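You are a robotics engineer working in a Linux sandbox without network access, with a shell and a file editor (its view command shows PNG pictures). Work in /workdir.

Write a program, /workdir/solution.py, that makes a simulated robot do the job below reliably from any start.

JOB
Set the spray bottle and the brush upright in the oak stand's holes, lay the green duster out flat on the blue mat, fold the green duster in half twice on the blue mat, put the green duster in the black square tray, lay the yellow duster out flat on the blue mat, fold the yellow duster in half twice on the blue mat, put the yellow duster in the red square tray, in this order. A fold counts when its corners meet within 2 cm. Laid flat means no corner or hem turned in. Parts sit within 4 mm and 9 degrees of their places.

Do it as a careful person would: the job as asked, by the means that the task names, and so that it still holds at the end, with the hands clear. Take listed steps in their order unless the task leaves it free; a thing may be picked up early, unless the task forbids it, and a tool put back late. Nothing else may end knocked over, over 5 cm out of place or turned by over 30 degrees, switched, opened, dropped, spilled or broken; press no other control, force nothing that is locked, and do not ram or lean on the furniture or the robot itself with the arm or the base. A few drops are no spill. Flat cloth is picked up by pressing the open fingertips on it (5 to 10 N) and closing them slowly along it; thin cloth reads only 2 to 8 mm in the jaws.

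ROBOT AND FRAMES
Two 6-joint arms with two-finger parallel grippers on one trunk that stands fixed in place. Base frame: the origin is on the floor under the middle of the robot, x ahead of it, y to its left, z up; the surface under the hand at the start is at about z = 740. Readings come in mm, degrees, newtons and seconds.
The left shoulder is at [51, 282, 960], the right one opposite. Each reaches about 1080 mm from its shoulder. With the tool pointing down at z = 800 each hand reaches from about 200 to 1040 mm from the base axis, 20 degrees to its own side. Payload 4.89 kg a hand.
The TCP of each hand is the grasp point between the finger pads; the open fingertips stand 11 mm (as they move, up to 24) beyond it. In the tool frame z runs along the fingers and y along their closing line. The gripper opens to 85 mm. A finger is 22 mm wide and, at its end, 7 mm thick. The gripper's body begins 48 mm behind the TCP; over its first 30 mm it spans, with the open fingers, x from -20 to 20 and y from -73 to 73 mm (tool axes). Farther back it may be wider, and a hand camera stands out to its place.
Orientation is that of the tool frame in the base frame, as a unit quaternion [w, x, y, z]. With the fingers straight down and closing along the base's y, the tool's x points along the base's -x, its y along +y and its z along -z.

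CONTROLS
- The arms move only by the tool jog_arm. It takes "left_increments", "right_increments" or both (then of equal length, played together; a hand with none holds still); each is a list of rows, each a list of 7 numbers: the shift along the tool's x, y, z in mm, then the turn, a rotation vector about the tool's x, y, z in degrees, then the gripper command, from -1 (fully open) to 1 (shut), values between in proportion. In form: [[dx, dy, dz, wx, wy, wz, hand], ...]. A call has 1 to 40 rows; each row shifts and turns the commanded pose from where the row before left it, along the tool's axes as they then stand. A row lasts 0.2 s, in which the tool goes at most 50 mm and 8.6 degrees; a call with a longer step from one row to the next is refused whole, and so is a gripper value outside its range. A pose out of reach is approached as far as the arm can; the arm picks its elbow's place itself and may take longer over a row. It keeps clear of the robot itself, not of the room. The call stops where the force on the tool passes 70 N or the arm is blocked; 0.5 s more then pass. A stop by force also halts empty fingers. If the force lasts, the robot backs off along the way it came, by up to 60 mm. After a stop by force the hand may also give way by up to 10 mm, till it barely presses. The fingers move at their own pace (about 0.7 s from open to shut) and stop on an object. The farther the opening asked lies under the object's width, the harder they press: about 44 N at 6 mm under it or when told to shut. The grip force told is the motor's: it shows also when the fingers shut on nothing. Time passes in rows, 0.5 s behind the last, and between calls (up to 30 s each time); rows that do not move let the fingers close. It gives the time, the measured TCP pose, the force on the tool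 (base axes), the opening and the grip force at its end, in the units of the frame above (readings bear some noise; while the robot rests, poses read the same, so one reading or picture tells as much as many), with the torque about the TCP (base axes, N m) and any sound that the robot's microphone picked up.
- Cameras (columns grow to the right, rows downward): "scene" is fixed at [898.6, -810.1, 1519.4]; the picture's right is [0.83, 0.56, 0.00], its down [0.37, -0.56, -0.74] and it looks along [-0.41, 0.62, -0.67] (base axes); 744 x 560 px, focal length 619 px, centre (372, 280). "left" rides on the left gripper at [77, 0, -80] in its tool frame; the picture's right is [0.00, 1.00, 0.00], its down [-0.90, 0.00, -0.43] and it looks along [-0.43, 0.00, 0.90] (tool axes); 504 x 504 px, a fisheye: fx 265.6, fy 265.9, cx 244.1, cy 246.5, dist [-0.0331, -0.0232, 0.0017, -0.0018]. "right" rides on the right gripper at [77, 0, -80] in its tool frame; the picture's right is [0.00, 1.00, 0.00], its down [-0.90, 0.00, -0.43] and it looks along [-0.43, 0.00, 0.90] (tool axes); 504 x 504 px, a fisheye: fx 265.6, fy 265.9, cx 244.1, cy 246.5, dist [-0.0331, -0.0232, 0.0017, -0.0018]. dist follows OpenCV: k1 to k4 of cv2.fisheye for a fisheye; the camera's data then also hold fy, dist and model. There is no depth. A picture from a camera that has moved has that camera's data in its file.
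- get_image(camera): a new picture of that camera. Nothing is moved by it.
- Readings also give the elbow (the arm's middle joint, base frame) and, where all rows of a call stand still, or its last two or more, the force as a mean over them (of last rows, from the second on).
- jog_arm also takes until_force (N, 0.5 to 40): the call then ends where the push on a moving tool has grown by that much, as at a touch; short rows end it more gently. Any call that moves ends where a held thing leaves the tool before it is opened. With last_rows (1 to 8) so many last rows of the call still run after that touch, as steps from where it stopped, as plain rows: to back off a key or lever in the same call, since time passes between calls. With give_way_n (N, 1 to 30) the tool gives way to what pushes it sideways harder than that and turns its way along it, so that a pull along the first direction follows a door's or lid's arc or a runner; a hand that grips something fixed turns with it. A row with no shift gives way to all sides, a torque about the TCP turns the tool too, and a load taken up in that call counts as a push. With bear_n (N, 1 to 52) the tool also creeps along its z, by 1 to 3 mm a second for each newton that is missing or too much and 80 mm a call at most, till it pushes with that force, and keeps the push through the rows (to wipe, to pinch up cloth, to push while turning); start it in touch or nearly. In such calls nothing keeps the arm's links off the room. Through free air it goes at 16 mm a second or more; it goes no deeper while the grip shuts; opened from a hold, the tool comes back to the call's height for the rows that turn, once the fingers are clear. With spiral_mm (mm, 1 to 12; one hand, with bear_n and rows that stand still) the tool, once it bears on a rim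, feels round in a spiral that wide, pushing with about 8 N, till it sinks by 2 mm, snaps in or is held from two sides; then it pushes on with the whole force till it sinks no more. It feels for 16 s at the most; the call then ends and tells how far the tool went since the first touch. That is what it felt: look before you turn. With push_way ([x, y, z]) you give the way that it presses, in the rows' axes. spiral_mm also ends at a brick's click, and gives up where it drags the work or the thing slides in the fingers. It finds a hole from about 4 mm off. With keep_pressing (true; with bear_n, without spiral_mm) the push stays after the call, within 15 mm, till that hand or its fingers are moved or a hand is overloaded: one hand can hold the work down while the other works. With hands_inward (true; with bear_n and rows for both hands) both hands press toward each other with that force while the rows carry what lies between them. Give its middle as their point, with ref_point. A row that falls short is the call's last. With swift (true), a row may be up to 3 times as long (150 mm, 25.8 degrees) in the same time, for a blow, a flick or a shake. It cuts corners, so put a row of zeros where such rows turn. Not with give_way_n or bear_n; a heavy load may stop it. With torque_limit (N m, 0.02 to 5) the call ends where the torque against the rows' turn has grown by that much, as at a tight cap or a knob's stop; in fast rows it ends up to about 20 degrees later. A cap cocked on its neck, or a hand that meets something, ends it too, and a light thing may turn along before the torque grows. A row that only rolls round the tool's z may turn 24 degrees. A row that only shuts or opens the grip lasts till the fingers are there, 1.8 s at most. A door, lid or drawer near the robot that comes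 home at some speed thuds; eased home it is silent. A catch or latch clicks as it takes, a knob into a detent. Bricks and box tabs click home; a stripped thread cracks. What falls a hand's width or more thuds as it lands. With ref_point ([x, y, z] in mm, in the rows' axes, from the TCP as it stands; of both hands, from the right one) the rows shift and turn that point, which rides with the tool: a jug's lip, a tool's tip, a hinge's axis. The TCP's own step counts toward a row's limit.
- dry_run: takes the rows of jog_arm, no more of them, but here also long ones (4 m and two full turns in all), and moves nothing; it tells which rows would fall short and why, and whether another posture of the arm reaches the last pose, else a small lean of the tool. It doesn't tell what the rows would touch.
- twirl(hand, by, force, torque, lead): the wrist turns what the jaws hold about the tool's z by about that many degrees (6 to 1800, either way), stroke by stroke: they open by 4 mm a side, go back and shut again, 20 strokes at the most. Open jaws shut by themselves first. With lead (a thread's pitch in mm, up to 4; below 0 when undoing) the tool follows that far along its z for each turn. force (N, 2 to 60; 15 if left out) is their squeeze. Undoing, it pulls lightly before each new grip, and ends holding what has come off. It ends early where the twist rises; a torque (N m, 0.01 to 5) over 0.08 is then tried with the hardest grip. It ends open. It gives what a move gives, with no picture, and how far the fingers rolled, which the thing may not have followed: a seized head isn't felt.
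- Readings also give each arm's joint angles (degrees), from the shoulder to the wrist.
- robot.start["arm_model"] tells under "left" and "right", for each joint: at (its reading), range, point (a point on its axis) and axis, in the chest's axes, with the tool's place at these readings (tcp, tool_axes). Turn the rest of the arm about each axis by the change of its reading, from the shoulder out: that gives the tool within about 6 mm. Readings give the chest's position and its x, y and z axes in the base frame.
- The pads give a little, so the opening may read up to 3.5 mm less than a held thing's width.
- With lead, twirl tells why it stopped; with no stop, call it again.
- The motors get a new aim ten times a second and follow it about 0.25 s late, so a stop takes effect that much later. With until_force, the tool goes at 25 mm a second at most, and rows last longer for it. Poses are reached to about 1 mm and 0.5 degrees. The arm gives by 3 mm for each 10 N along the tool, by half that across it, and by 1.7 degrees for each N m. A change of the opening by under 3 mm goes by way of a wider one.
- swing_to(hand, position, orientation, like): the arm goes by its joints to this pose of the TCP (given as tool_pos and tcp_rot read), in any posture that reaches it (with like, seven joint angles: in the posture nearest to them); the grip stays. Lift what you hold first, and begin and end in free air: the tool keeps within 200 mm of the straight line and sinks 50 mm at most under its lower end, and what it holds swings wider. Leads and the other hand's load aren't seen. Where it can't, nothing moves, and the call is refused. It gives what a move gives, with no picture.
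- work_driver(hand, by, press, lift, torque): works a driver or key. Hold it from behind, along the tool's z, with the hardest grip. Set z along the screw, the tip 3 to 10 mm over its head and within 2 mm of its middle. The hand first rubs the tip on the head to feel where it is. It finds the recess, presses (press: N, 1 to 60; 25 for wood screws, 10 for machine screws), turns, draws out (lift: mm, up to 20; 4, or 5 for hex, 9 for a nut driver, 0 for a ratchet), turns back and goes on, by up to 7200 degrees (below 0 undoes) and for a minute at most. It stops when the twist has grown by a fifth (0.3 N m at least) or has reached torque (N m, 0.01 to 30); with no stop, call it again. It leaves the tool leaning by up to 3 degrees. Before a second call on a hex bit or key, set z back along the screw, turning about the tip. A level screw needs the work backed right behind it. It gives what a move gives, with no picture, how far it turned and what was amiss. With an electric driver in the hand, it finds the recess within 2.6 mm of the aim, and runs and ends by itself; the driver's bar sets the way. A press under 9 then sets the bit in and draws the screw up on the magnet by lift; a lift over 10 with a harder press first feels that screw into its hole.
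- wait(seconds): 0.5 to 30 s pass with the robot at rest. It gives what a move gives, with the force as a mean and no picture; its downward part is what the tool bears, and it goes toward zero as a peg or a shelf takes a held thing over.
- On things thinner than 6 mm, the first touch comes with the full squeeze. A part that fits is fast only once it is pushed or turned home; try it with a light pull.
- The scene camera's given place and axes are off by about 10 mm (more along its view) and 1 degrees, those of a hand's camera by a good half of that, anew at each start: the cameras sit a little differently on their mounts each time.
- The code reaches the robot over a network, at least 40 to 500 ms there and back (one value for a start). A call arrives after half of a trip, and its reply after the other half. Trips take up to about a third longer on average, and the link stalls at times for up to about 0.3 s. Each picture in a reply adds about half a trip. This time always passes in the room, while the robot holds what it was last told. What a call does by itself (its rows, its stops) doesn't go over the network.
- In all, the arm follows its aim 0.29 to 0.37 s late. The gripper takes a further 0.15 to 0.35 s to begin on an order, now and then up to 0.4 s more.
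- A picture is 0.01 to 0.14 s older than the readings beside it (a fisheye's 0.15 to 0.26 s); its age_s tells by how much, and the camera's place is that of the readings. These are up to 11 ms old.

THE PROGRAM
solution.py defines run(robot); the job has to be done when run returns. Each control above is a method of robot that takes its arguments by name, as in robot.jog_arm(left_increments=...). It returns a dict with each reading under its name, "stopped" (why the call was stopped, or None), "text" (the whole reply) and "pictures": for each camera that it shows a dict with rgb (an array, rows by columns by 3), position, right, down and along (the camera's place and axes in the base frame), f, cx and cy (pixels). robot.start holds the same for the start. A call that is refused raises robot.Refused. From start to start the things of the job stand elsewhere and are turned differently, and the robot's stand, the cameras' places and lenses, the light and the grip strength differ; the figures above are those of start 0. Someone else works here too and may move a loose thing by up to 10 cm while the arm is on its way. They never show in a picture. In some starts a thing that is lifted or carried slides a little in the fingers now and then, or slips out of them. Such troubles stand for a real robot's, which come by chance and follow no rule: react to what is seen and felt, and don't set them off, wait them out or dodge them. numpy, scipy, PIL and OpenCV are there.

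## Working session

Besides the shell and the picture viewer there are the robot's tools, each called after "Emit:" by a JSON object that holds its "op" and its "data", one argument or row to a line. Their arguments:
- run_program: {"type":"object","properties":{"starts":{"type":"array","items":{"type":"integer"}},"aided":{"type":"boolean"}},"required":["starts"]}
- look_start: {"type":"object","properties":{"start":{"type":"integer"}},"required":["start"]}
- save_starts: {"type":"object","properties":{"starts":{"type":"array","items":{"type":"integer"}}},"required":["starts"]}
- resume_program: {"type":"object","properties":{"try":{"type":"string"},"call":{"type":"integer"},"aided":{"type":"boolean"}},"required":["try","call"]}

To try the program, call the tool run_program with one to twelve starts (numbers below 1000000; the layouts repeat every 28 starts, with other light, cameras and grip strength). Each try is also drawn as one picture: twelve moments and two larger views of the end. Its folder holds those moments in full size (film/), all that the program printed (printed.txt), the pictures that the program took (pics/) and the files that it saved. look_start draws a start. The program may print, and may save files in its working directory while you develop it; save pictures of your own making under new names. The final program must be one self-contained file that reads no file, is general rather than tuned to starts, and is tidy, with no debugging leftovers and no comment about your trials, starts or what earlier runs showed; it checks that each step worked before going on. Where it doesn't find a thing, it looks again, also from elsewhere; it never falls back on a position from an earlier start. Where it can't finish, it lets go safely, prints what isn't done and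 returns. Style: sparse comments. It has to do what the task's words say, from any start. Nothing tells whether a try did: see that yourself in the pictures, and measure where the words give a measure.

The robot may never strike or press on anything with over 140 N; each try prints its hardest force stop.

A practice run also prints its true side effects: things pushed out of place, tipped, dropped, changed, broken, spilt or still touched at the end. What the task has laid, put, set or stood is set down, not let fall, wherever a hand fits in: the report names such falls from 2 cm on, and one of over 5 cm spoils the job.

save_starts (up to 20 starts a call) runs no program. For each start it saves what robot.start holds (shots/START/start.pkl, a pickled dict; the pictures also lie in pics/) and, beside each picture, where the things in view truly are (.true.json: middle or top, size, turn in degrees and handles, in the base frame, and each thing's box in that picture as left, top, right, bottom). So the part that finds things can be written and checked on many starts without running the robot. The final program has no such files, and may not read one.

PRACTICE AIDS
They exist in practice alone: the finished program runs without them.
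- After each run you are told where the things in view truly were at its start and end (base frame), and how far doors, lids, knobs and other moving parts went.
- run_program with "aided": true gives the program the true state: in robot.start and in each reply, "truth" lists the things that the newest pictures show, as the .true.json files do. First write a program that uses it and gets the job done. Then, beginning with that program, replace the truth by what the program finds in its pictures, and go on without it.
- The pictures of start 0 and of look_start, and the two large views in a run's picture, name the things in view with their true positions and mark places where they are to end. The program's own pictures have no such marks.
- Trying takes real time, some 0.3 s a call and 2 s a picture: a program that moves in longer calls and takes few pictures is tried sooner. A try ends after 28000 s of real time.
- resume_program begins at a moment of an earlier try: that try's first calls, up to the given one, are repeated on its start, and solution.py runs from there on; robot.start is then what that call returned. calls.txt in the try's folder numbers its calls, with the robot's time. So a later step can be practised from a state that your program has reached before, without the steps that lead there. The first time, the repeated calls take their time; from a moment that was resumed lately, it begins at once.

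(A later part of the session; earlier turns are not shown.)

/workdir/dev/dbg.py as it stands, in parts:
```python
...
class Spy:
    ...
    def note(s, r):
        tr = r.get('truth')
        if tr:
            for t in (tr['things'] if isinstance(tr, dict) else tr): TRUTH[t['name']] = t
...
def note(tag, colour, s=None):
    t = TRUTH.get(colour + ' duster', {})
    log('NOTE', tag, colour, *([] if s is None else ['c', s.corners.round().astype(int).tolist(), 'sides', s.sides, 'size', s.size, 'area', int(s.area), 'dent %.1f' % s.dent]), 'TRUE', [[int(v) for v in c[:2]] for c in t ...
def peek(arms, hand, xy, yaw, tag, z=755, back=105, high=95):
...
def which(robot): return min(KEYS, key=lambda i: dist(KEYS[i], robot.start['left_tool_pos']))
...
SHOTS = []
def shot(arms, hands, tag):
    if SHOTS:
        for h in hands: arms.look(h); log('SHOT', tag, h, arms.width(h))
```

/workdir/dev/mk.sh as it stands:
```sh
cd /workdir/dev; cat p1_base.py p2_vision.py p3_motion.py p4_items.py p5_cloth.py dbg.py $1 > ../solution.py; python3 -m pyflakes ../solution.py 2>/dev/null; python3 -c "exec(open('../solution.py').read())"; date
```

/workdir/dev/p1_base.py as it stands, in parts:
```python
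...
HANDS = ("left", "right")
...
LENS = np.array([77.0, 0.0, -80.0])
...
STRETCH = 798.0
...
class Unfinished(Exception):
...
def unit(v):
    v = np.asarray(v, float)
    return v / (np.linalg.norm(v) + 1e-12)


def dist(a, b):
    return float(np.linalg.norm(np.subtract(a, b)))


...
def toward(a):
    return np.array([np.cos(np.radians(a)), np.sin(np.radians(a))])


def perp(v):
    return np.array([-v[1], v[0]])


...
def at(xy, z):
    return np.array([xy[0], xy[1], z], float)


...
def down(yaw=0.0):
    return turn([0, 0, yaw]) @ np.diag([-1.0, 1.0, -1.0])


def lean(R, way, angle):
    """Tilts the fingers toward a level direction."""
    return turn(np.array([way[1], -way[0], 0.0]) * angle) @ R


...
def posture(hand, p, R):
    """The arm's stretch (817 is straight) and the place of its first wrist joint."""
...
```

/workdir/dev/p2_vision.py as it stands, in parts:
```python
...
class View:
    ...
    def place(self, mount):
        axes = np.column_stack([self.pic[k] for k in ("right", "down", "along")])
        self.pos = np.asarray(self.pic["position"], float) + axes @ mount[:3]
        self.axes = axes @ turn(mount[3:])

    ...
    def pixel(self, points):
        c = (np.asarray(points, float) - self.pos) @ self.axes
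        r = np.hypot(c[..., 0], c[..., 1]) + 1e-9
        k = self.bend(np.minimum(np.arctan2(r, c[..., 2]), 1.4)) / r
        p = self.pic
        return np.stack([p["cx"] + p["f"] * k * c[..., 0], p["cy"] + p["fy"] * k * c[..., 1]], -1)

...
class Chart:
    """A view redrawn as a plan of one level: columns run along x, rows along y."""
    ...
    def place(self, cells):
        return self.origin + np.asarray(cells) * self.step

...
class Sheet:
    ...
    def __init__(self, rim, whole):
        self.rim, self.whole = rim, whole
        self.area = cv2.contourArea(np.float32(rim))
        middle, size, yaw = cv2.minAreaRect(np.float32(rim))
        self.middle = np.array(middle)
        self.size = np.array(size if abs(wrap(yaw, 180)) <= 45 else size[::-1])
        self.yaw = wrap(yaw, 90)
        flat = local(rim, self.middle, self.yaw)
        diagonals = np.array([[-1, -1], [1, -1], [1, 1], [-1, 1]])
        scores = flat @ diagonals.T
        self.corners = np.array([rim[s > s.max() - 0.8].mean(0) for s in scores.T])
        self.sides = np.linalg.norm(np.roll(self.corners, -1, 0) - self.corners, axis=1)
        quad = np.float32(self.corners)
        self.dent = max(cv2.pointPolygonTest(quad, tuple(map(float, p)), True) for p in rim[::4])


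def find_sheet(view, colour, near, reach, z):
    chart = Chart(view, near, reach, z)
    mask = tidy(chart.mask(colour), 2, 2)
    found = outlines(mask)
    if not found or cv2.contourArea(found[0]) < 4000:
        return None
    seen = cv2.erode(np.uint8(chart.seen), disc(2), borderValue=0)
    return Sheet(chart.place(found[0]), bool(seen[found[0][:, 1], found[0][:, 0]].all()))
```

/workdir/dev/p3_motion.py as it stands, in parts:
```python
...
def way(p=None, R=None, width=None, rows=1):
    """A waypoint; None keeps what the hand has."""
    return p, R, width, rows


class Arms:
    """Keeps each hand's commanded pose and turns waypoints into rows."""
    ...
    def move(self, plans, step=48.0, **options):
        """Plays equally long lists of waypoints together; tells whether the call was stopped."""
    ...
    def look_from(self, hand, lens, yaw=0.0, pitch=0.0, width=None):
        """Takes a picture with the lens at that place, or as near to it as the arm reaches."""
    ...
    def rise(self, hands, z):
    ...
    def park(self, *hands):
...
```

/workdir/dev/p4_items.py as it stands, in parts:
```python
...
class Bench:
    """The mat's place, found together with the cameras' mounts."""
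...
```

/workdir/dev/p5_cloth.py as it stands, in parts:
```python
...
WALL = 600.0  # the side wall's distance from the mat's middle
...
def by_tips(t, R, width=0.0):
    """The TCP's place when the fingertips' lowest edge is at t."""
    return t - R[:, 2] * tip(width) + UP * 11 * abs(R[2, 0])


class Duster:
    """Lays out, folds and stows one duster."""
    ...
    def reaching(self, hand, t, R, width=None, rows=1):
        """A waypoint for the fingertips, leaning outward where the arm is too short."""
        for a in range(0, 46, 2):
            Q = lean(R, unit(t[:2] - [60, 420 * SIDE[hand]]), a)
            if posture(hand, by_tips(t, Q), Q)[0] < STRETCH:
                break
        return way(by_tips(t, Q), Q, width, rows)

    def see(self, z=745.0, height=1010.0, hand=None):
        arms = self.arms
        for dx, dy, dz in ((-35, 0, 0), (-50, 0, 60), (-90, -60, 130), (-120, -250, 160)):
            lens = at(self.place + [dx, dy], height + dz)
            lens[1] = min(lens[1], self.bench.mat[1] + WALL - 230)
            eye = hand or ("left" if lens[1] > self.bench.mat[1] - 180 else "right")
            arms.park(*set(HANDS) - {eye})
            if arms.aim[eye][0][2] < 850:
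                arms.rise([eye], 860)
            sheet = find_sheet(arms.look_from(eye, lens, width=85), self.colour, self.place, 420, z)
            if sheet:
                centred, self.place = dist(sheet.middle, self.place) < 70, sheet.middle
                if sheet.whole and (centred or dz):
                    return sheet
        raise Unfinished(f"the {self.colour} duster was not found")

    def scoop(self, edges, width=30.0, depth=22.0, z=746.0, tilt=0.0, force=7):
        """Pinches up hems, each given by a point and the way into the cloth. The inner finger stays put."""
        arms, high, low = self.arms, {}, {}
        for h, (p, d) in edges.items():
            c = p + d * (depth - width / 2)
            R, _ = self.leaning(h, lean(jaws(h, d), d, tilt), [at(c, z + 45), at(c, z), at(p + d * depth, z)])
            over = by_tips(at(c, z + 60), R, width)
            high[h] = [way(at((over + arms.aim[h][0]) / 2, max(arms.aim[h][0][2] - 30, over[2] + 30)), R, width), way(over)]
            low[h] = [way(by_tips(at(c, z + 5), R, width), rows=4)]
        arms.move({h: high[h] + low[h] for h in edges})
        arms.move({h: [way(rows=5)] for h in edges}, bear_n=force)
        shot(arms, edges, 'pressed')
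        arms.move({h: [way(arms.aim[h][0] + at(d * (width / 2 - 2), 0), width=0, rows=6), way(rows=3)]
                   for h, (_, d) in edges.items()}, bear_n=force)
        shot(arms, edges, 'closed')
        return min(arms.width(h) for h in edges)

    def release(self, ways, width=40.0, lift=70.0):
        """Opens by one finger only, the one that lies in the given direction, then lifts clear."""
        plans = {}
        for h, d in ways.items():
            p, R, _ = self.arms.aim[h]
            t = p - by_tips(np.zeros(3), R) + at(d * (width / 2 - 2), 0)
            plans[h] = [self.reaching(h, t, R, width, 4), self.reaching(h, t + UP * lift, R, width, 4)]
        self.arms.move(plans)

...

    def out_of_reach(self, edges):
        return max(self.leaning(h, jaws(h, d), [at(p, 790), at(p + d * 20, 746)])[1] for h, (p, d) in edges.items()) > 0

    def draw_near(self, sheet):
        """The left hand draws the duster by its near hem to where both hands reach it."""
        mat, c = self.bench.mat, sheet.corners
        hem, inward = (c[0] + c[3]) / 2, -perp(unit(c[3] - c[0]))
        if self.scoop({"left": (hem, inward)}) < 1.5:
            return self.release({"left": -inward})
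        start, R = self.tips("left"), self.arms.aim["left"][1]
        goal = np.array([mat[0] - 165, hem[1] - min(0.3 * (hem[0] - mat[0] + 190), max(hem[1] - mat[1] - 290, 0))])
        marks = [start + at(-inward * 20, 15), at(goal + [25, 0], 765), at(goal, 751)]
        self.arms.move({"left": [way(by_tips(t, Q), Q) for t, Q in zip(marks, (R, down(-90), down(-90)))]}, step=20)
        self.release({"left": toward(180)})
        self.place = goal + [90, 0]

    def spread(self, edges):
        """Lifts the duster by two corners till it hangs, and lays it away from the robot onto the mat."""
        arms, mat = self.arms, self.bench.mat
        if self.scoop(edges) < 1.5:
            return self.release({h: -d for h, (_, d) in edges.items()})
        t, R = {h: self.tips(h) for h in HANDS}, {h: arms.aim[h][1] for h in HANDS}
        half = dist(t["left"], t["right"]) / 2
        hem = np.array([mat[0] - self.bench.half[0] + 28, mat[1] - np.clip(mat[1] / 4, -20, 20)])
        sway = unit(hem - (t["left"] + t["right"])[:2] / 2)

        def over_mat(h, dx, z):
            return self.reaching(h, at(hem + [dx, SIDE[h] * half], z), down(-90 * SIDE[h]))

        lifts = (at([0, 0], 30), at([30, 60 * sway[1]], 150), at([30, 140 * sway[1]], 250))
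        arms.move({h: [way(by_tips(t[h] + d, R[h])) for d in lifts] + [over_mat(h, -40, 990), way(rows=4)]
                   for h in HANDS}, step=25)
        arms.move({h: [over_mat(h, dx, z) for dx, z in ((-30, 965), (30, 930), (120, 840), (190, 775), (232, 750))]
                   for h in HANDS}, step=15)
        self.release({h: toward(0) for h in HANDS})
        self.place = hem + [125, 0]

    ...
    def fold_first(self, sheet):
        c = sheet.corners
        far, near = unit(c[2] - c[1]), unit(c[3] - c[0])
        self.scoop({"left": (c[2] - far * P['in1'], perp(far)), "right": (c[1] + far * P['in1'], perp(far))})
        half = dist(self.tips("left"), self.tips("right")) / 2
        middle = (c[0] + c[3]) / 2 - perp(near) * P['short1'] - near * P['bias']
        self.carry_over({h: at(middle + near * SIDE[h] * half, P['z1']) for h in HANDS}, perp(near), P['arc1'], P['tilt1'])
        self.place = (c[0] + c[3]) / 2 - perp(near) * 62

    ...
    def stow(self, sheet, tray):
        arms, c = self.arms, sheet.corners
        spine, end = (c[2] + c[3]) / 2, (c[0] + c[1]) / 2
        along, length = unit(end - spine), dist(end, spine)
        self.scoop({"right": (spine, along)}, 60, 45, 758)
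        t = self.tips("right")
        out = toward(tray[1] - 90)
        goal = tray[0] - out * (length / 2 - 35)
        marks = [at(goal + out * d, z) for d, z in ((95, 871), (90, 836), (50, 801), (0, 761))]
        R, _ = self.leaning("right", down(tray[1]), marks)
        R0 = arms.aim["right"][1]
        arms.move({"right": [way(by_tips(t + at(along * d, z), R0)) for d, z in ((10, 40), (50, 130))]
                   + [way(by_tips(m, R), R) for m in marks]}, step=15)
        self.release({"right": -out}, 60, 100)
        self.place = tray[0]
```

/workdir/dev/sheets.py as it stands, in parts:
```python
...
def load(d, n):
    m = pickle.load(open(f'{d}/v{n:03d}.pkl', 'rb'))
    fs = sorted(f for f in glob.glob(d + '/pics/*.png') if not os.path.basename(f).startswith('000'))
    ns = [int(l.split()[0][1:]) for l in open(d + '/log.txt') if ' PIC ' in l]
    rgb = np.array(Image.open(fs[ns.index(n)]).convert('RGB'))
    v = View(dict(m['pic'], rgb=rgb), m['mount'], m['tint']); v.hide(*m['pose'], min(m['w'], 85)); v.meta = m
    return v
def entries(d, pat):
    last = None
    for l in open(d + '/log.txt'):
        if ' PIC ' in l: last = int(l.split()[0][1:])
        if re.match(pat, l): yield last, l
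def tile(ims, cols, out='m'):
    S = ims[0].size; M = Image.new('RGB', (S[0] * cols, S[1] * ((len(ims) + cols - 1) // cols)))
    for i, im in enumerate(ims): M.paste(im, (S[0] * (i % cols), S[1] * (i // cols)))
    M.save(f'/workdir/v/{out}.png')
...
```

Emit:
{"op": "run_program", "data": {
  "starts": [0,2,4,5,8,9],
  "aided": true
}}

```text
start 0: the program ran to its end; ended at 129 s after 61 calls; force stops 0; side effects: none; picture: runs/017_start0/film.png
truly, at the start (base frame, mm): oak stand middle [600.0, -470.0, 756.0], turned 178.0 degrees; spray bottle middle [474.0, -480.0, 790.0], turned -56.0 degrees; dusting brush middle [416.0, -438.0, 780.0], turned -108.0 degrees; green duster middle [512.0, 360.0, 751.0]; blue mat top [635.0, 45.0, 742.0], turned -90.0 degrees; duster tray black top [513.0, -275.0, 744.0], turned -26.0 degrees; yellow duster middle [791.0, 385.0, 753.0]; duster tray red top [757.0, -238.0, 744.0], turned -95.0 degrees; square tray middle [513.0, -275.0, 750.0], turned -26.0 degrees; spacer frame middle [620.0, -905.0, 754.0], turned -90.0 degrees
truly, at the end (base frame, mm): oak stand middle [600.0, -470.0, 756.0], turned 178.0 degrees; spray bottle middle [474.0, -480.0, 790.0], turned -56.0 degrees; dusting brush middle [416.0, -438.0, 780.0], turned -108.0 degrees; green duster middle [520.0, -34.0, 754.0]; blue mat top [635.0, 45.0, 742.0], turned -90.0 degrees; duster tray black top [513.0, -275.0, 744.0], turned -26.0 degrees; yellow duster middle [791.0, 385.0, 753.0]; duster tray red top [757.0, -238.0, 744.0], turned -95.0 degrees; square tray middle [513.0, -275.0, 750.0], turned -26.0 degrees; square tray middle [757.0, -238.0, 750.0], turned -95.0 degrees

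start 2: the program ran to its end; ended at 126 s after 59 calls; force stops 0; side effects: none; picture: runs/017_start2/film.png
truly, at the start (base frame, mm): oak stand middle [738.0, -509.0, 756.0], turned -30.0 degrees; spray bottle middle [567.0, -556.0, 790.0], turned 78.0 degrees; dusting brush middle [579.0, -487.0, 780.0], turned 69.0 degrees; green duster middle [570.0, 314.0, 751.0]; blue mat top [685.0, -5.0, 742.0], turned -90.0 degrees; duster tray black top [553.0, -294.0, 744.0], turned -85.0 degrees; yellow duster middle [833.0, 340.0, 753.0]; duster tray red top [792.0, -311.0, 744.0], turned -116.0 degrees
truly, at the end (base frame, mm): oak stand middle [738.0, -509.0, 756.0], turned -30.0 degrees; spray bottle middle [567.0, -556.0, 790.0], turned 78.0 degrees; dusting brush middle [579.0, -487.0, 780.0], turned 69.0 degrees; green duster middle [569.0, -82.0, 755.0]; blue mat top [685.0, -5.0, 742.0], turned -90.0 degrees; duster tray black top [553.0, -294.0, 744.0], turned -85.0 degrees; yellow duster middle [833.0, 340.0, 753.0]; duster tray red top [792.0, -311.0, 744.0], turned -116.0 degrees; square tray middle [553.0, -294.0, 750.0], turned -85.0 degrees; square tray middle [792.0, -311.0, 750.0], turned -116.0 degrees

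start 4: the program ran to its end; ended at 137 s after 61 calls; force stops 0; side effects: none; picture: runs/017_start4/film.png
truly, at the start (base frame, mm): oak stand middle [584.0, -511.0, 756.0], turned 58.0 degrees; spray bottle middle [810.0, -506.0, 790.0], turned -33.0 degrees; dusting brush middle [495.0, -424.0, 780.0], turned -86.0 degrees; green duster middle [571.0, 325.0, 751.0]; blue mat top [685.0, -5.0, 742.0], turned -90.0 degrees; duster tray black top [591.0, -280.0, 744.0], turned -91.0 degrees; yellow duster middle [864.0, 349.0, 753.0]; duster tray red top [817.0, -304.0, 744.0], turned -105.0 degrees
truly, at the end (base frame, mm): oak stand middle [584.0, -511.0, 756.0], turned 58.0 degrees; spray bottle middle [810.0, -506.0, 790.0], turned -33.0 degrees; dusting brush middle [495.0, -424.0, 780.0], turned -86.0 degrees; green duster middle [572.0, -78.0, 755.0]; blue mat top [685.0, -5.0, 742.0], turned -90.0 degrees; duster tray black top [591.0, -280.0, 744.0], turned -91.0 degrees; yellow duster middle [864.0, 349.0, 753.0]; duster tray red top [817.0, -304.0, 744.0], turned -105.0 degrees; square tray middle [591.0, -280.0, 750.0], turned -91.0 degrees; square tray middle [817.0, -304.0, 750.0], turned -105.0 degrees

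start 5: the program ran to its end; ended at 132 s after 61 calls; force stops 0; side effects: none; picture: runs/017_start5/film.png
truly, at the start (base frame, mm): oak stand middle [559.0, -497.0, 756.0], turned 85.0 degrees; spray bottle middle [799.0, -458.0, 790.0], turned 27.0 degrees; dusting brush middle [659.0, -470.0, 780.0], turned -172.0 degrees; green duster middle [558.0, 307.0, 751.0]; blue mat top [685.0, -5.0, 742.0], turned -90.0 degrees; duster tray black top [565.0, -316.0, 744.0], turned -98.0 degrees; yellow duster middle [822.0, 361.0, 753.0]; duster tray red top [780.0, -290.0, 744.0], turned -92.0 degrees; square tray middle [565.0, -316.0, 750.0], turned -98.0 degrees; square tray middle [780.0, -290.0, 750.0], turned -92.0 degrees
truly, at the end (base frame, mm): oak stand middle [559.0, -497.0, 756.0], turned 85.0 degrees; spray bottle middle [799.0, -458.0, 790.0], turned 27.0 degrees; dusting brush middle [659.0, -470.0, 780.0], turned -172.0 degrees; green duster middle [574.0, -81.0, 755.0]; blue mat top [685.0, -5.0, 742.0], turned -90.0 degrees; duster tray black top [565.0, -316.0, 744.0], turned -98.0 degrees; yellow duster middle [822.0, 361.0, 753.0]; duster tray red top [780.0, -290.0, 744.0], turned -92.0 degrees; square tray middle [565.0, -316.0, 750.0], turned -98.0 degrees; square tray middle [780.0, -290.0, 750.0], turned -92.0 degrees

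start 8: the program ran to its end; ended at 142 s after 61 calls; force stops 0; side effects: none; picture: runs/017_start8/film.png
truly, at the start (base frame, mm): oak stand middle [759.0, -470.0, 756.0], turned -37.0 degrees; spray bottle middle [498.0, -432.0, 790.0], turned -48.0 degrees; dusting brush middle [575.0, -466.0, 780.0], turned -79.0 degrees; green duster middle [562.0, 382.0, 751.0]; blue mat top [685.0, 45.0, 742.0], turned -90.0 degrees; duster tray black top [561.0, -276.0, 744.0], turned -94.0 degrees; yellow duster middle [854.0, 414.0, 753.0]; duster tray red top [778.0, -283.0, 744.0], turned -74.0 degrees; square tray middle [561.0, -276.0, 750.0], turned -94.0 degrees; square tray middle [778.0, -283.0, 750.0], turned -74.0 degrees
truly, at the end (base frame, mm): oak stand middle [759.0, -470.0, 756.0], turned -37.0 degrees; spray bottle middle [498.0, -432.0, 790.0], turned -48.0 degrees; dusting brush middle [575.0, -466.0, 780.0], turned -79.0 degrees; green duster middle [575.0, -40.0, 754.0]; blue mat top [685.0, 45.0, 742.0], turned -90.0 degrees; duster tray black top [561.0, -276.0, 744.0], turned -94.0 degrees; yellow duster middle [854.0, 414.0, 753.0]; duster tray red top [778.0, -283.0, 744.0], turned -74.0 degrees; square tray middle [561.0, -276.0, 750.0], turned -94.0 degrees; square tray middle [778.0, -283.0, 750.0], turned -74.0 degrees

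start 9: the program ran to its end; ended at 131 s after 61 calls; force stops 0; side effects: none; picture: runs/017_start9/film.png
truly, at the start (base frame, mm): oak stand middle [811.0, -435.0, 756.0], turned 173.0 degrees; spray bottle middle [578.0, -366.0, 790.0], turned -91.0 degrees; dusting brush middle [705.0, -374.0, 780.0], turned 44.0 degrees; green duster middle [680.0, 421.0, 751.0]; blue mat top [785.0, 45.0, 742.0], turned -90.0 degrees; duster tray black top [671.0, -231.0, 744.0], turned -92.0 degrees; yellow duster middle [936.0, 352.0, 753.0]; duster tray red top [885.0, -261.0, 744.0], turned -85.0 degrees; square tray middle [671.0, -231.0, 750.0], turned -92.0 degrees; square tray middle [885.0, -261.0, 750.0], turned -85.0 degrees
truly, at the end (base frame, mm): oak stand middle [811.0, -435.0, 756.0], turned 173.0 degrees; spray bottle middle [578.0, -366.0, 790.0], turned -91.0 degrees; dusting brush middle [705.0, -374.0, 780.0], turned 44.0 degrees; green duster middle [675.0, -45.0, 754.0]; blue mat top [785.0, 45.0, 742.0], turned -90.0 degrees; duster tray black top [671.0, -231.0, 744.0], turned -92.0 degrees; yellow duster middle [936.0, 352.0, 753.0]; duster tray red top [885.0, -261.0, 744.0], turned -85.0 degrees; square tray middle [671.0, -231.0, 750.0], turned -92.0 degrees; square tray middle [885.0, -261.0, 750.0], turned -85.0 degrees
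```

```bash
cd /workdir/dev && cat > f2v.py <<'EOF'
from sheets import *
ims = []; S = 220
def pic(v, box): return Image.fromarray(np.uint8(np.clip(v.rgb * 1.15, 0, 1) ** .8 * 255)).crop(box).resize((S, S), Image.LANCZOS)
n_ = 0
for d in sorted(glob.glob('/workdir/runs/' + sys.argv[1])):
    row = []
    for n, l in entries(d, sys.argv[2]):
        v = load(d, n)
        if l.startswith('SHOT'): im = pic(v, (144, 220, 344, 420))
        elif l.startswith('PEEK'):
            xy = np.array([float(x) for x in re.findall(r'\[(.*?)\]', l)[0].split()]); u = v.pixel(at(xy, 755)).astype(int); r = 55
            im = pic(v, (u[0] - r, u[1] - r, u[0] + r, u[1] + r))
        else:
            c = np.array(eval(re.search(r' c (\[\[.*?\]\])', l).group(1))).mean(0); reach = 150 if 'fold1' in l or 'sheet' in l else 110
            ch = Chart(v, c, reach, 755, 2 * reach / S); im = Image.fromarray(np.uint8(np.clip(ch.rgb * 1.15, 0, 1) ** .8 * 255)[:S, :S].transpose(1, 0, 2)[::-1, ::-1].copy())
        ImageDraw.Draw(im).text((3, 3), f'{d.split("_")[-1][5:]} #{n} ' + ' '.join(l.split()[1:4])[:22], fill=(255, 0, 255)); row.append(im)
    n_ = max(n_, len(row)); ims.append(row)
tile([im for r in ims for im in r + [Image.new('RGB', (S, S))] * (n_ - len(r))], int(sys.argv[3]) if len(sys.argv) > 3 else n_)
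EOF
python3 f2v.py '017*' 'SHOT|PEEK|NOTE fold2'; for d in ../runs/017*; do grep -E "NOTE fold" $d/log.txt | sed 's/TRUE.*\]\]//' | cut -c1-200; done
```

```text
NOTE fold1 green c [[455, -93], [586, -92], [588, 178], [458, 162]] sides [130.5 269.5 131.  255. ] size [134. 274.] area 34107 dent 4.4  761.0
NOTE fold2 green c [[457, -105], [584, -110], [586, 27], [459, 34]] sides [127.1 137.5 126.7 139. ] size [129.  146.2] area 17589 dent 6.4  773.0
NOTE fold1 green c [[507, -141], [636, -133], [632, 134], [503, 115]] sides [128.7 267.5 131.  255.5] size [132.2 275. ] area 33750 dent 5.6  760.0
NOTE fold2 green c [[506, -153], [633, -160], [633, -21], [506, -16]] sides [126.7 139.  126.6 137. ] size [129. 146.] area 17459 dent 6.5  771.0
NOTE fold1 green c [[510, -137], [638, -132], [636, 137], [507, 120]] sides [128.6 269.5 129.7 256.5] size [132.3 275.4] area 33687 dent 5.8  761.0
NOTE fold2 green c [[509, -149], [636, -156], [637, -16], [509, -11]] sides [127.2 140.  128.1 138. ] size [132.7 145.8] area 17722 dent 6.2  772.0
NOTE fold1 green c [[514, -137], [644, -130], [635, 137], [507, 117]] sides [129.7 266.6 129.6 254.1] size [132.1 274.1] area 33485 dent 4.2  761.0
NOTE fold2 green c [[521, -159], [648, -150], [630, -13], [506, -23]] sides [127.3 138.7 124.9 136.9] size [131.1 145.2] area 17594 dent 5.9  772.0
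NOTE fold1 green c [[515, -100], [639, -91], [635, 176], [506, 156]] sides [124.3 267.  130.  256.6] size [131.9 275. ] area 33391 dent 4.5  759.0
NOTE fold2 green c [[518, -114], [646, -111], [636, 24], [511, 24]] sides [128.5 135.4 125.5 138.2] size [131.1 144.1] area 17429 dent 5.6  770.0
NOTE fold1 green c [[612, -101], [739, -95], [735, 175], [606, 155]] sides [127.7 269.5 130.5 256.1] size [132.2 275.7] area 33638 dent 5.8  760.0
NOTE fold2 green c [[615, -118], [744, -119], [737, 21], [609, 19]] sides [129.  139.7 128.  136.7] size [132.6 145.8] area 17617 dent 6.7  769.0
```

View /workdir/v/m.png

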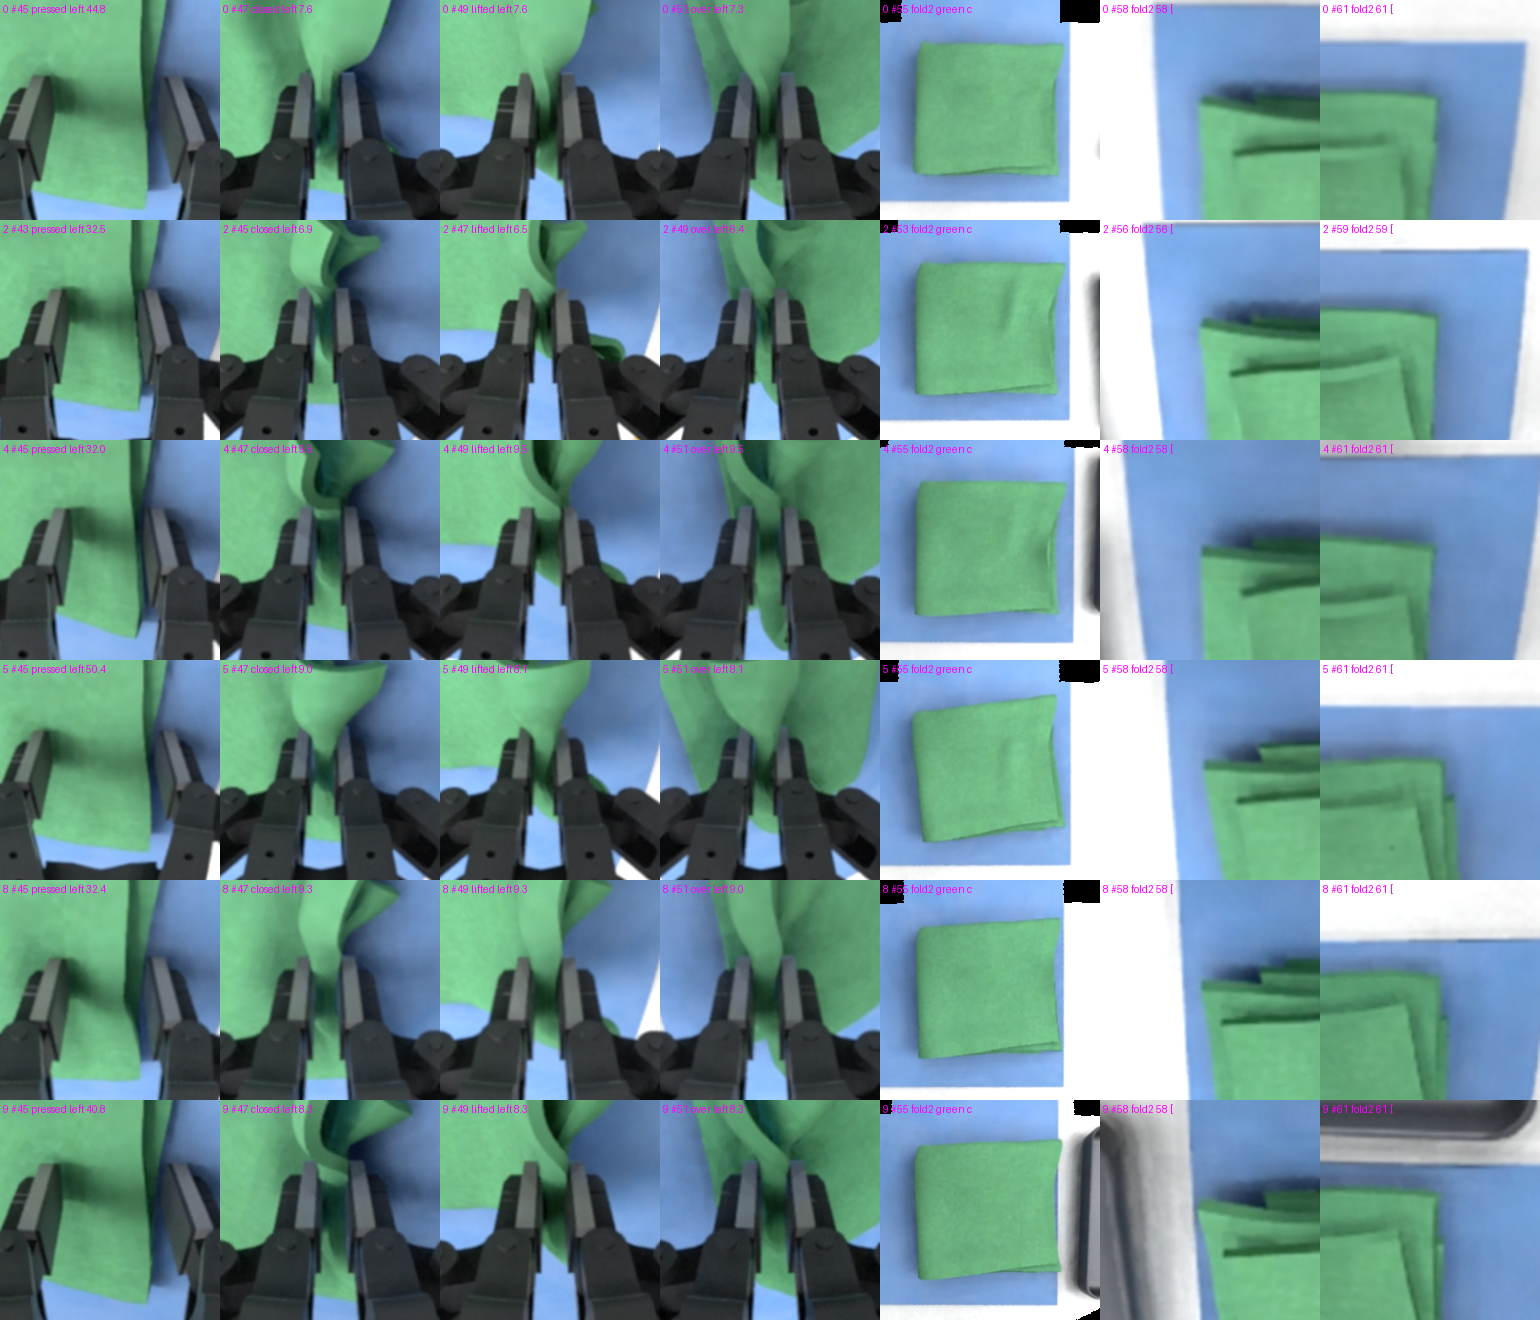

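```bash
cd /workdir/dev && for s in 0 13; do echo == $s; sed -n '/NOTE sheet yellow/,/fold_first/p' ../runs/016_start$s/log.txt | grep -E "spread|draw_near" | grep -v -E "scoop:75[12]" | sed "s/<lay_flat:[0-9]*//; s/{'bear_n': 7}//; s/F\[[^]]*\]//g" | cut -c1-170; done;  python3 sheets.py '016_start[01]*' 'NOTE sheet yellow' 230 745 7 220
```

```text
== 0
#82 t=180.2 scoop:753<spread:790  | l [725.8, 495.9, 768.3]  w3.5 | r [731.2, 281.7, 771.4]  w4.3  
#83 t=187.7 spread:801  | l [412.0, 136.6, 1009.8]  w3.1 | r [412.6, -72.6, 1008.0]  w3.6  
#84 t=193.9 spread:803  | l [685.0, 138.9, 774.0]  w3.1 | r [684.4, -70.3, 777.5]  w3.6  
#85 t=196.2 release:764<spread:805  | l [701.5, 137.5, 842.4]  w40.3 | r [702.7, -71.0, 841.5]  w39.9  
#95 t=216.9 scoop:753<spread:790  | l [473.0, 89.4, 769.7]  w3.5 | r [534.3, -118.5, 769.5]  w2.8  
#96 t=222.4 spread:801  | l [412.6, 143.1, 1011.8]  w3.3 | r [412.6, -74.1, 1011.0]  w2.3  
#97 t=228.6 spread:803  | l [686.7, 144.3, 773.4]  w3.3 | r [685.1, -75.3, 772.0]  w2.3  
#98 t=230.9 release:764<spread:805  | l [704.4, 142.9, 840.9]  w40.1 | r [702.6, -75.4, 842.1]  w40.3  
== 13
#85 t=195.1 scoop:753<draw_near:778  | l [919.7, 339.7, 767.6]  w3.7  
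#86 t=199.0 draw_near:783  | l [670.0, 284.7, 768.9]  w3.7  
#87 t=201.4 release:764<draw_near:784  | l [651.8, 285.5, 838.9]  w40.0  
#95 t=219.3 scoop:753<spread:790  | l [664.5, 398.2, 767.2]  w5.0 | r [691.0, 189.5, 768.7]  w3.0  
#96 t=225.3 spread:801  | l [614.7, 102.1, 1012.9]  w3.5 | r [612.1, -111.3, 1006.8]  w2.5  
#97 t=231.6 spread:803  | l [886.9, 101.2, 775.3]  w3.5 | r [889.3, -111.9, 775.5]  w2.5  
#98 t=234.0 release:764<spread:805  | l [903.4, 103.1, 845.5]  w39.5 | r [904.0, -112.2, 843.6]  w40.4  
#106 t=254.0 scoop:753<spread:790  | l [667.6, 102.3, 769.4]  w4.9 | r [701.9, -115.3, 771.4]  w4.2  
#107 t=259.0 spread:801  | l [612.4, 108.9, 1010.7]  w4.9 | r [612.5, -114.4, 1010.5]  w4.3  
#108 t=265.3 spread:803  | l [886.1, 104.7, 775.1]  w4.9 | r [885.9, -114.7, 773.6]  w4.2  
#109 t=267.7 release:764<spread:805  | l [902.0, 105.2, 843.6]  w39.4 | r [904.4, -114.2, 843.1]  w40.1  
```

View /workdir/v/m.png

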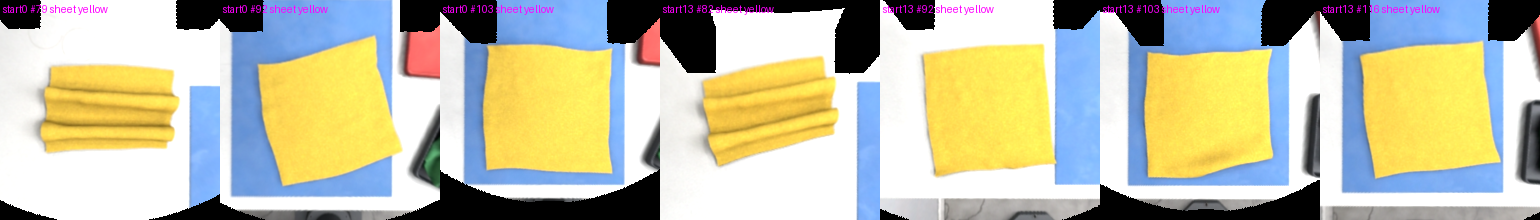

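```bash
cd /workdir/dev && python3 - <<'EOF'
s = open('p2_vision.py').read()
s = s.replace('''for p in rim[::4])

''', '''for p in rim[::4])
        self.blunt = max(np.ptp(flat[s > s.max() - 11] @ unit(perp(d))) for s, d in zip(scores.T, diagonals))

    def hem(self, near, inward):
        """Where a finger coming that way meets the outline near a point."""
        d = self.rim - near
        met = (d @ inward)[(abs(d @ perp(inward)) < 10) & (abs(d @ inward) < 45)]
        return (near + inward * (np.median(met) if len(met) else 0), inward)

''')
open('p2_vision.py', 'w').write(s)
s = open('p5_cloth.py').read()
a = s.index('    def see(self'); b = s.index('    def scoop(self')
s = s[:a] + '''    def see(self, z=745.0, height=265.0, hand=None):
        arms = self.arms
        for extra, back in ((0, 0), (0, 0), (70, 0), (140, 15), (200, 25)):
            y = min(self.place[1], self.bench.mat[1] + WALL - 230)
            eye = hand or ("left" if y > self.bench.mat[1] - 180 else "right")
            for pitch in range(back, 41, 4):
                lens = at([self.place[0] - (height + extra) * np.tan(np.radians(pitch + 7)), y], z + height + extra)
                R = lean(down(), toward(0), pitch)
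                if posture(eye, lens - R @ LENS, R)[0] < STRETCH:
                    break
            arms.park(*set(HANDS) - {eye})
            if arms.aim[eye][0][2] < 850:
                arms.rise([eye], 860)
            sheet = find_sheet(arms.look_from(eye, lens, 0, pitch, 85), self.colour, self.place, 420, z)
            if sheet:
                centred, self.place = dist(sheet.middle, self.place) < 70, sheet.middle
                if sheet.whole and (centred or extra):
                    return sheet
        raise Unfinished(f"the {self.colour} duster was not found")

''' + s[b:]
a = s.index('    def release(self'); b = s.index('    def out_of_reach(self')
s = s[:a] + '''    def release(self, ways, width=18.0, lift=70.0):
        """Opens by one finger only, the one that lies in the given direction, then lifts clear."""
        plans = {}
        for h, d in ways.items():
            p, R, _ = self.arms.aim[h]
            t = p - by_tips(np.zeros(3), R) + at(d * (width / 2 - 2), 0)
            plans[h] = [self.reaching(h, t, R, width, 4), self.reaching(h, t + at(d * 6, 25), R, width, 3),
                        self.reaching(h, t + at(d * 6, lift), R, width, 3)]
        if SHOTS:
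            shot(self.arms, ways, 'laid')
            for i in range(2):
                self.arms.move({h: [w.pop(0), way(rows=2)] for h, w in plans.items()}); shot(self.arms, ways, 'open%d' % i)
        self.arms.move(plans)

    def near_corners(self, sheet):
        c = sheet.corners
        along = unit(c[3] - c[0])
        return {"left": sheet.hem(c[3] - along * 22, -perp(along)), "right": sheet.hem(c[0] + along * 22, -perp(along))}

''' + s[b:]
s = s.replace('self.scoop({"left": (hem, inward)})', 'self.scoop({"left": sheet.hem(hem, inward)})')
s = s.replace("hem = np.array([mat[0] - self.bench.half[0] + 28, mat[1] - np.clip(mat[1] / 4, -20, 20)])",
 "edge = mat[0] - self.bench.half[0]\n        hem = np.array([np.clip(600, edge + 14, edge + 50), mat[1] - np.clip(mat[1] / 4, -18, 18)])")
s = s.replace("over_mat(h, -40, 990)", "over_mat(h, -75, 990)")
s = s.replace("((-30, 965), (30, 930), (120, 840), (190, 775), (232, 750))", "((-55, 968), (10, 945), (125, 850), (195, 780), (228, 754))")
s = s.replace('''{"left": (c[2] - far * P['in1'], perp(far)), "right": (c[1] + far * P['in1'], perp(far))}''', '''{"left": sheet.hem(c[2] - far * P['in1'], perp(far)), "right": sheet.hem(c[1] + far * P['in1'], perp(far))}''')
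s = s.replace("        shot(arms, edges, 'pressed')\n", "")
s = s.replace("self.release({\"right\": -out}, 60, 100)", "self.release({\"right\": -out}, 50, 100)")
open('p5_cloth.py', 'w').write(s)
s = open('dbg.py').read()
s = s.replace("'dent %.1f' % s.dent]), 'TRUE', [[int(v) for v in c[:2]] for c in t.get('corners', [])], t.get('top_z'))", "'dent %.1f blunt %.0f' % (s.dent, s.blunt)]), t.get('top_z'))")
open('dbg.py', 'w').write(s)
EOF
cat > m_sp.py <<'EOF'
P = {}
def run(robot):
    arms = Arms(Spy(robot))
    bench = Bench(arms); colour = 'yellow' if which(robot) in (1, 23) else 'green'
    d = Duster(arms, bench, colour, 'black')
    SHOTS.append(1)
    for i in range(7):
        s = d.see(); note('sheet', colour, s)
        e = d.near_corners(s)
        try:
            d.draw_near(s) if d.out_of_reach(e) else d.spread(e)
        except Blocked as x:
            print(x); break
    s = d.see(); note('sheet', colour, s)
EOF
sh mk.sh m_sp.py
```

```text
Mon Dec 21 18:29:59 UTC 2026
```

Emit:
{"op": "run_program", "data": {
  "starts": [1,23,0],
  "aided": true
}}

```text
start 1: the program ran to its end; ended at 327 s after 169 calls; force stops 0; side effects: none; picture: runs/018_start1/film.png
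truly, at the start (base frame, mm): oak stand middle [843.0, -395.0, 756.0], turned -157.0 degrees; spray bottle middle [712.0, -357.0, 790.0], turned 68.0 degrees; dusting brush middle [867.0, -310.0, 780.0], turned -89.0 degrees; green duster middle [713.0, 480.0, 751.0]; blue mat top [835.0, 95.0, 742.0], turned -90.0 degrees; duster tray black top [724.0, -200.0, 744.0], turned -100.0 degrees; yellow duster middle [1002.0, 448.0, 753.0]; duster tray red top [944.0, -188.0, 744.0], turned -87.0 degrees; square tray middle [724.0, -200.0, 750.0], turned -100.0 degrees; square tray middle [944.0, -188.0, 750.0], turned -87.0 degrees
truly, at the end (base frame, mm): oak stand middle [843.0, -395.0, 756.0], turned -157.0 degrees; spray bottle middle [712.0, -357.0, 790.0], turned 68.0 degrees; dusting brush middle [867.0, -310.0, 780.0], turned -89.0 degrees; green duster middle [734.0, 232.0, 755.0]; blue mat top [835.0, 95.0, 742.0], turned -90.0 degrees; duster tray black top [724.0, -200.0, 744.0], turned -100.0 degrees; yellow duster middle [769.0, 71.0, 747.0]; duster tray red top [944.0, -188.0, 744.0], turned -87.0 degrees; square tray middle [724.0, -200.0, 750.0], turned -100.0 degrees; square tray middle [944.0, -188.0, 750.0], turned -87.0 degrees

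start 23: the program ran to its end; ended at 287 s after 157 calls; force stops 0; side effects: none; picture: runs/018_start23/film.png
truly, at the start (base frame, mm): oak stand middle [743.0, -518.0, 756.0], turned 179.0 degrees; spray bottle middle [854.0, -437.0, 790.0], turned -143.0 degrees; dusting brush middle [701.0, -449.0, 780.0], turned -20.0 degrees; green duster middle [734.0, 358.0, 751.0]; blue mat top [835.0, -5.0, 742.0], turned -90.0 degrees; duster tray black top [723.0, -304.0, 744.0], turned -84.0 degrees; yellow duster middle [1023.0, 313.0, 753.0]; duster tray red top [965.0, -291.0, 744.0], turned -83.0 degrees; square tray middle [723.0, -304.0, 750.0], turned -84.0 degrees; square tray middle [965.0, -291.0, 750.0], turned -83.0 degrees
truly, at the end (base frame, mm): oak stand middle [743.0, -518.0, 756.0], turned 179.0 degrees; spray bottle middle [854.0, -437.0, 790.0], turned -143.0 degrees; dusting brush middle [701.0, -449.0, 780.0], turned -20.0 degrees; green duster middle [757.0, 147.0, 758.0]; blue mat top [835.0, -5.0, 742.0], turned -90.0 degrees; duster tray black top [723.0, -304.0, 744.0], turned -84.0 degrees; yellow duster middle [787.0, 11.0, 751.0]; duster tray red top [965.0, -291.0, 744.0], turned -83.0 degrees; square tray middle [965.0, -291.0, 750.0], turned -83.0 degrees; square tray middle [723.0, -304.0, 750.0], turned -84.0 degrees
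stopped in row 5 (right hand): the held thing left the tool; the commanded pose is now the measured one

start 0: the program ran to its end; ended at 96 s after 53 calls; force stops 0; side effects: none; picture: runs/018_start0/film.png
truly, at the start (base frame, mm): oak stand middle [600.0, -470.0, 756.0], turned 178.0 degrees; spray bottle middle [474.0, -480.0, 790.0], turned -56.0 degrees; dusting brush middle [416.0, -438.0, 780.0], turned -108.0 degrees; green duster middle [512.0, 360.0, 751.0]; blue mat top [635.0, 45.0, 742.0], turned -90.0 degrees; duster tray black top [513.0, -275.0, 744.0], turned -26.0 degrees; yellow duster middle [791.0, 385.0, 753.0]; duster tray red top [757.0, -238.0, 744.0], turned -95.0 degrees; square tray middle [513.0, -275.0, 750.0], turned -26.0 degrees; spacer frame middle [620.0, -905.0, 754.0], turned -90.0 degrees
truly, at the end (base frame, mm): oak stand middle [600.0, -470.0, 756.0], turned 178.0 degrees; spray bottle middle [474.0, -480.0, 790.0], turned -56.0 degrees; dusting brush middle [416.0, -438.0, 780.0], turned -108.0 degrees; green duster middle [579.0, 53.0, 745.0]; blue mat top [635.0, 45.0, 742.0], turned -90.0 degrees; duster tray black top [513.0, -275.0, 744.0], turned -26.0 degrees; yellow duster middle [791.0, 385.0, 753.0]; duster tray red top [757.0, -238.0, 744.0], turned -95.0 degrees; square tray middle [757.0, -238.0, 750.0], turned -95.0 degrees; square tray middle [513.0, -275.0, 750.0], turned -26.0 degrees
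stopped in row 4 (right hand): the held thing left the tool; the commanded pose is now the measured one
```

```bash
cd /workdir/dev && for s in 0 1 23; do echo == $s; grep -E "NOTE|SHOT (closed|laid)|left the tool" ../runs/018_start$s/log.txt | sed -E 's/NOTE sheet //; s/ size \[[^]]*\]//; s/SHOT //' | tr '\n' '|' | sed 's/|\(green\|yellow\)/\n\1/g; s/closed //g' | cut -c1-260; echo; done;  grep -B8 "left the tool" ../runs/018_start0/log.txt | grep -v PIC | cut -c1-220; python3 sheets.py '018_start*' 'NOTE sheet' 230 745 8 190
```

```text
== 0
green c [[433, 223], [623, 242], [591, 497], [402, 473]] sides [190.4 257.7 190.6 251.4] area 49262 dent 13.1 blunt 31 777.0|left 4.1|right 4.0|laid left 3.9|laid right 4.0
green c [[474, -96], [732, -98], [732, 160], [474, 166]] sides [258.  258.  258.1 262. ] area 66260 dent 10.0 blunt 16 756.0|left 3.6|right 3.4|#48 t=87.2 spread:819  | l [496.1, 145.0, 785.9] F[0.7, 0.8, -1.8] w2.9 | r [494.8, -75.6, 786.2] F[0.9, 0.1, -1.5] 
green c [[452, -68], [707, -85], [712, 177], [454, 186]] sides [256.1 262.  258.2 253.5] area 65997 dent 6.9 blunt 18 756.0|

== 1
yellow c [[906, 342], [1063, 303], [1112, 552], [939, 590]] sides [161.9 253.7 177.4 250.1] area 46135 dent 3.6 blunt 28 778.0|left 4.7|laid left 4.7
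yellow c [[656, 268], [907, 268], [913, 513], [709, 499]] sides [251.5 245.1 204.5 236.6] area 60638 dent 3.1 blunt 70 772.0|left 7.3|right 3.3|laid left 6.7|laid right 3.3
yellow c [[630, -37], [885, -51], [888, 148], [628, 129]] sides [255.4 199.  260.7 166. ] area 33761 dent 91.7 blunt 16 754.0|left 5.4|right 6.7|laid left 5.4|laid right 4.5
yellow c [[648, -32], [902, -1], [872, 258], [634, 218]] sides [255.4 260.2 241.4 250.4] area 63091 dent 13.2 blunt 25 784.0|left 6.0|right 5.4|laid left 4.5|laid right 5.4
yellow c [[645, -39], [898, -64], [926, 187], [668, 187]] sides [254.2 252.1 257.7 227.2] area 50799 dent 87.0 blunt 17 764.0|left 3.6|right 4.2|laid left 3.6|laid right 4.2
yellow c [[649, -57], [903, -35], [883, 223], [624, 196]] sides [255.  258.8 260.1 254.7] area 66376 dent 10.6 blunt 16 778.0|left 3.2|right 4.5|laid left 2.8|laid right 4.5
yellow c [[644, -53], [899, -46], [896, 208], [638, 208]] sides [255.1 254.  258.5 261.6] area 66453 dent 14.1 blunt 23 775.0|left 3.0|right 6.5|laid left 2.7|laid right 4.7
yellow c [[645, -68], [901, -55], [889, 204], [634, 192]] sides [255.9 258.8 255.3 260.2] area 66944 dent 8.4 blunt 19 772.0|

== 23
yellow c [[940, 199], [1101, 178], [1119, 430], [942, 447]] sides [162.4 252.6 177.8 248. ] area 45706 dent 4.7 blunt 18 778.0|left 14.4|laid left 0.0
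yellow c [[940, 199], [1102, 178], [1119, 429], [943, 447]] sides [162.8 251.1 177.5 248.5] area 45877 dent 3.9 blunt 49 778.0|left 6.5|laid left 2.8
yellow c [[678, 166], [923, 201], [882, 445], [724, 421]] sides [247.7 246.9 159.9 259.4] area 56124 dent 4.2 blunt 36 778.0|left 7.8|right 6.3|laid left 7.7|laid right 4.5
yellow c [[657, -45], [889, -151], [919, 121], [886, 135]] sides [255.1 273.6  36.2 291.1] area 33892 dent 34.1 blunt 26 782.0|left 7.5|right 6.0|laid left 6.4|laid right 3.1
yellow c [[740, -33], [879, -76], [884, 155], [752, 103]] sides [145.8 231.1 141.9 136.6] area 24248 dent 26.2 blunt 46 793.0|left 7.4|right 4.5|laid left 5.9|laid right 4.5
yellow c [[629, -92], [801, -128], [810, -16], [674, 119]] sides [175.1 112.4 191.7 216.1] area 27659 dent 23.8 blunt 145 795.0|left 3.5|right 5.2|laid left 2.2|laid right 4.3
yellow c [[654, -72], [893, -129], [879, 95], [674, 55]] sides [245.8 224.9 209.2 128. ] area 36058 dent 31.2 blunt 34 776.0|left 19.1|right 2.8|laid left 4.4|laid right 2.8|#152 t=276.7 release:780<spread:823  | l [724.5, 33.7, 782.5] F[-0.5, 0.2, 0.2] w28.3 
yellow c [[656, -70], [891, -128], [874, 96], [678, 56]] sides [242.2 225.1 200.7 127.8] area 35536 dent 30.1 blunt 31 774.0|

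NOTE sheet green c [[474, -96], [732, -98], [732, 160], [474, 166]] sides [258.  258.  258.1 262. ] size [265. 270.] area 66260 dent 10.0 blunt 16 756.0
#43 t=81.5 scoop:762<spread:807  | l [480.8, 145.6, 771.5] F[1.0, 0.6, -0.8] w29.9 | r [480.3, -74.4, 773.8] F[-0.1, 0.6, 0.0] w30.5  
#44 t=83.2 scoop:763<spread:807 {'bear_n': 7} | l [480.8, 145.3, 768.6] F[0.1, -0.1, 5.7] w30.0 | r [480.9, -74.4, 768.1] F[0.3, -1.3, 7.1] w30.9  
#45 t=85.8 scoop:764<spread:807 {'bear_n': 7} | l [494.0, 144.7, 769.2] F[-2.4, -0.7, 7.3] w3.6 | r [493.6, -73.8, 770.1] F[-0.2, 2.3, 6.0] w3.4  
SHOT closed left 3.6
SHOT closed right 3.4
#48 t=87.2 spread:819  | l [496.1, 145.0, 785.9] F[0.7, 0.8, -1.8] w2.9 | r [494.8, -75.6, 786.2] F[0.9, 0.1, -1.5] w0.0 stopped in row 4 (right hand): the held thing left the tool; the commanded pose is now the 
```

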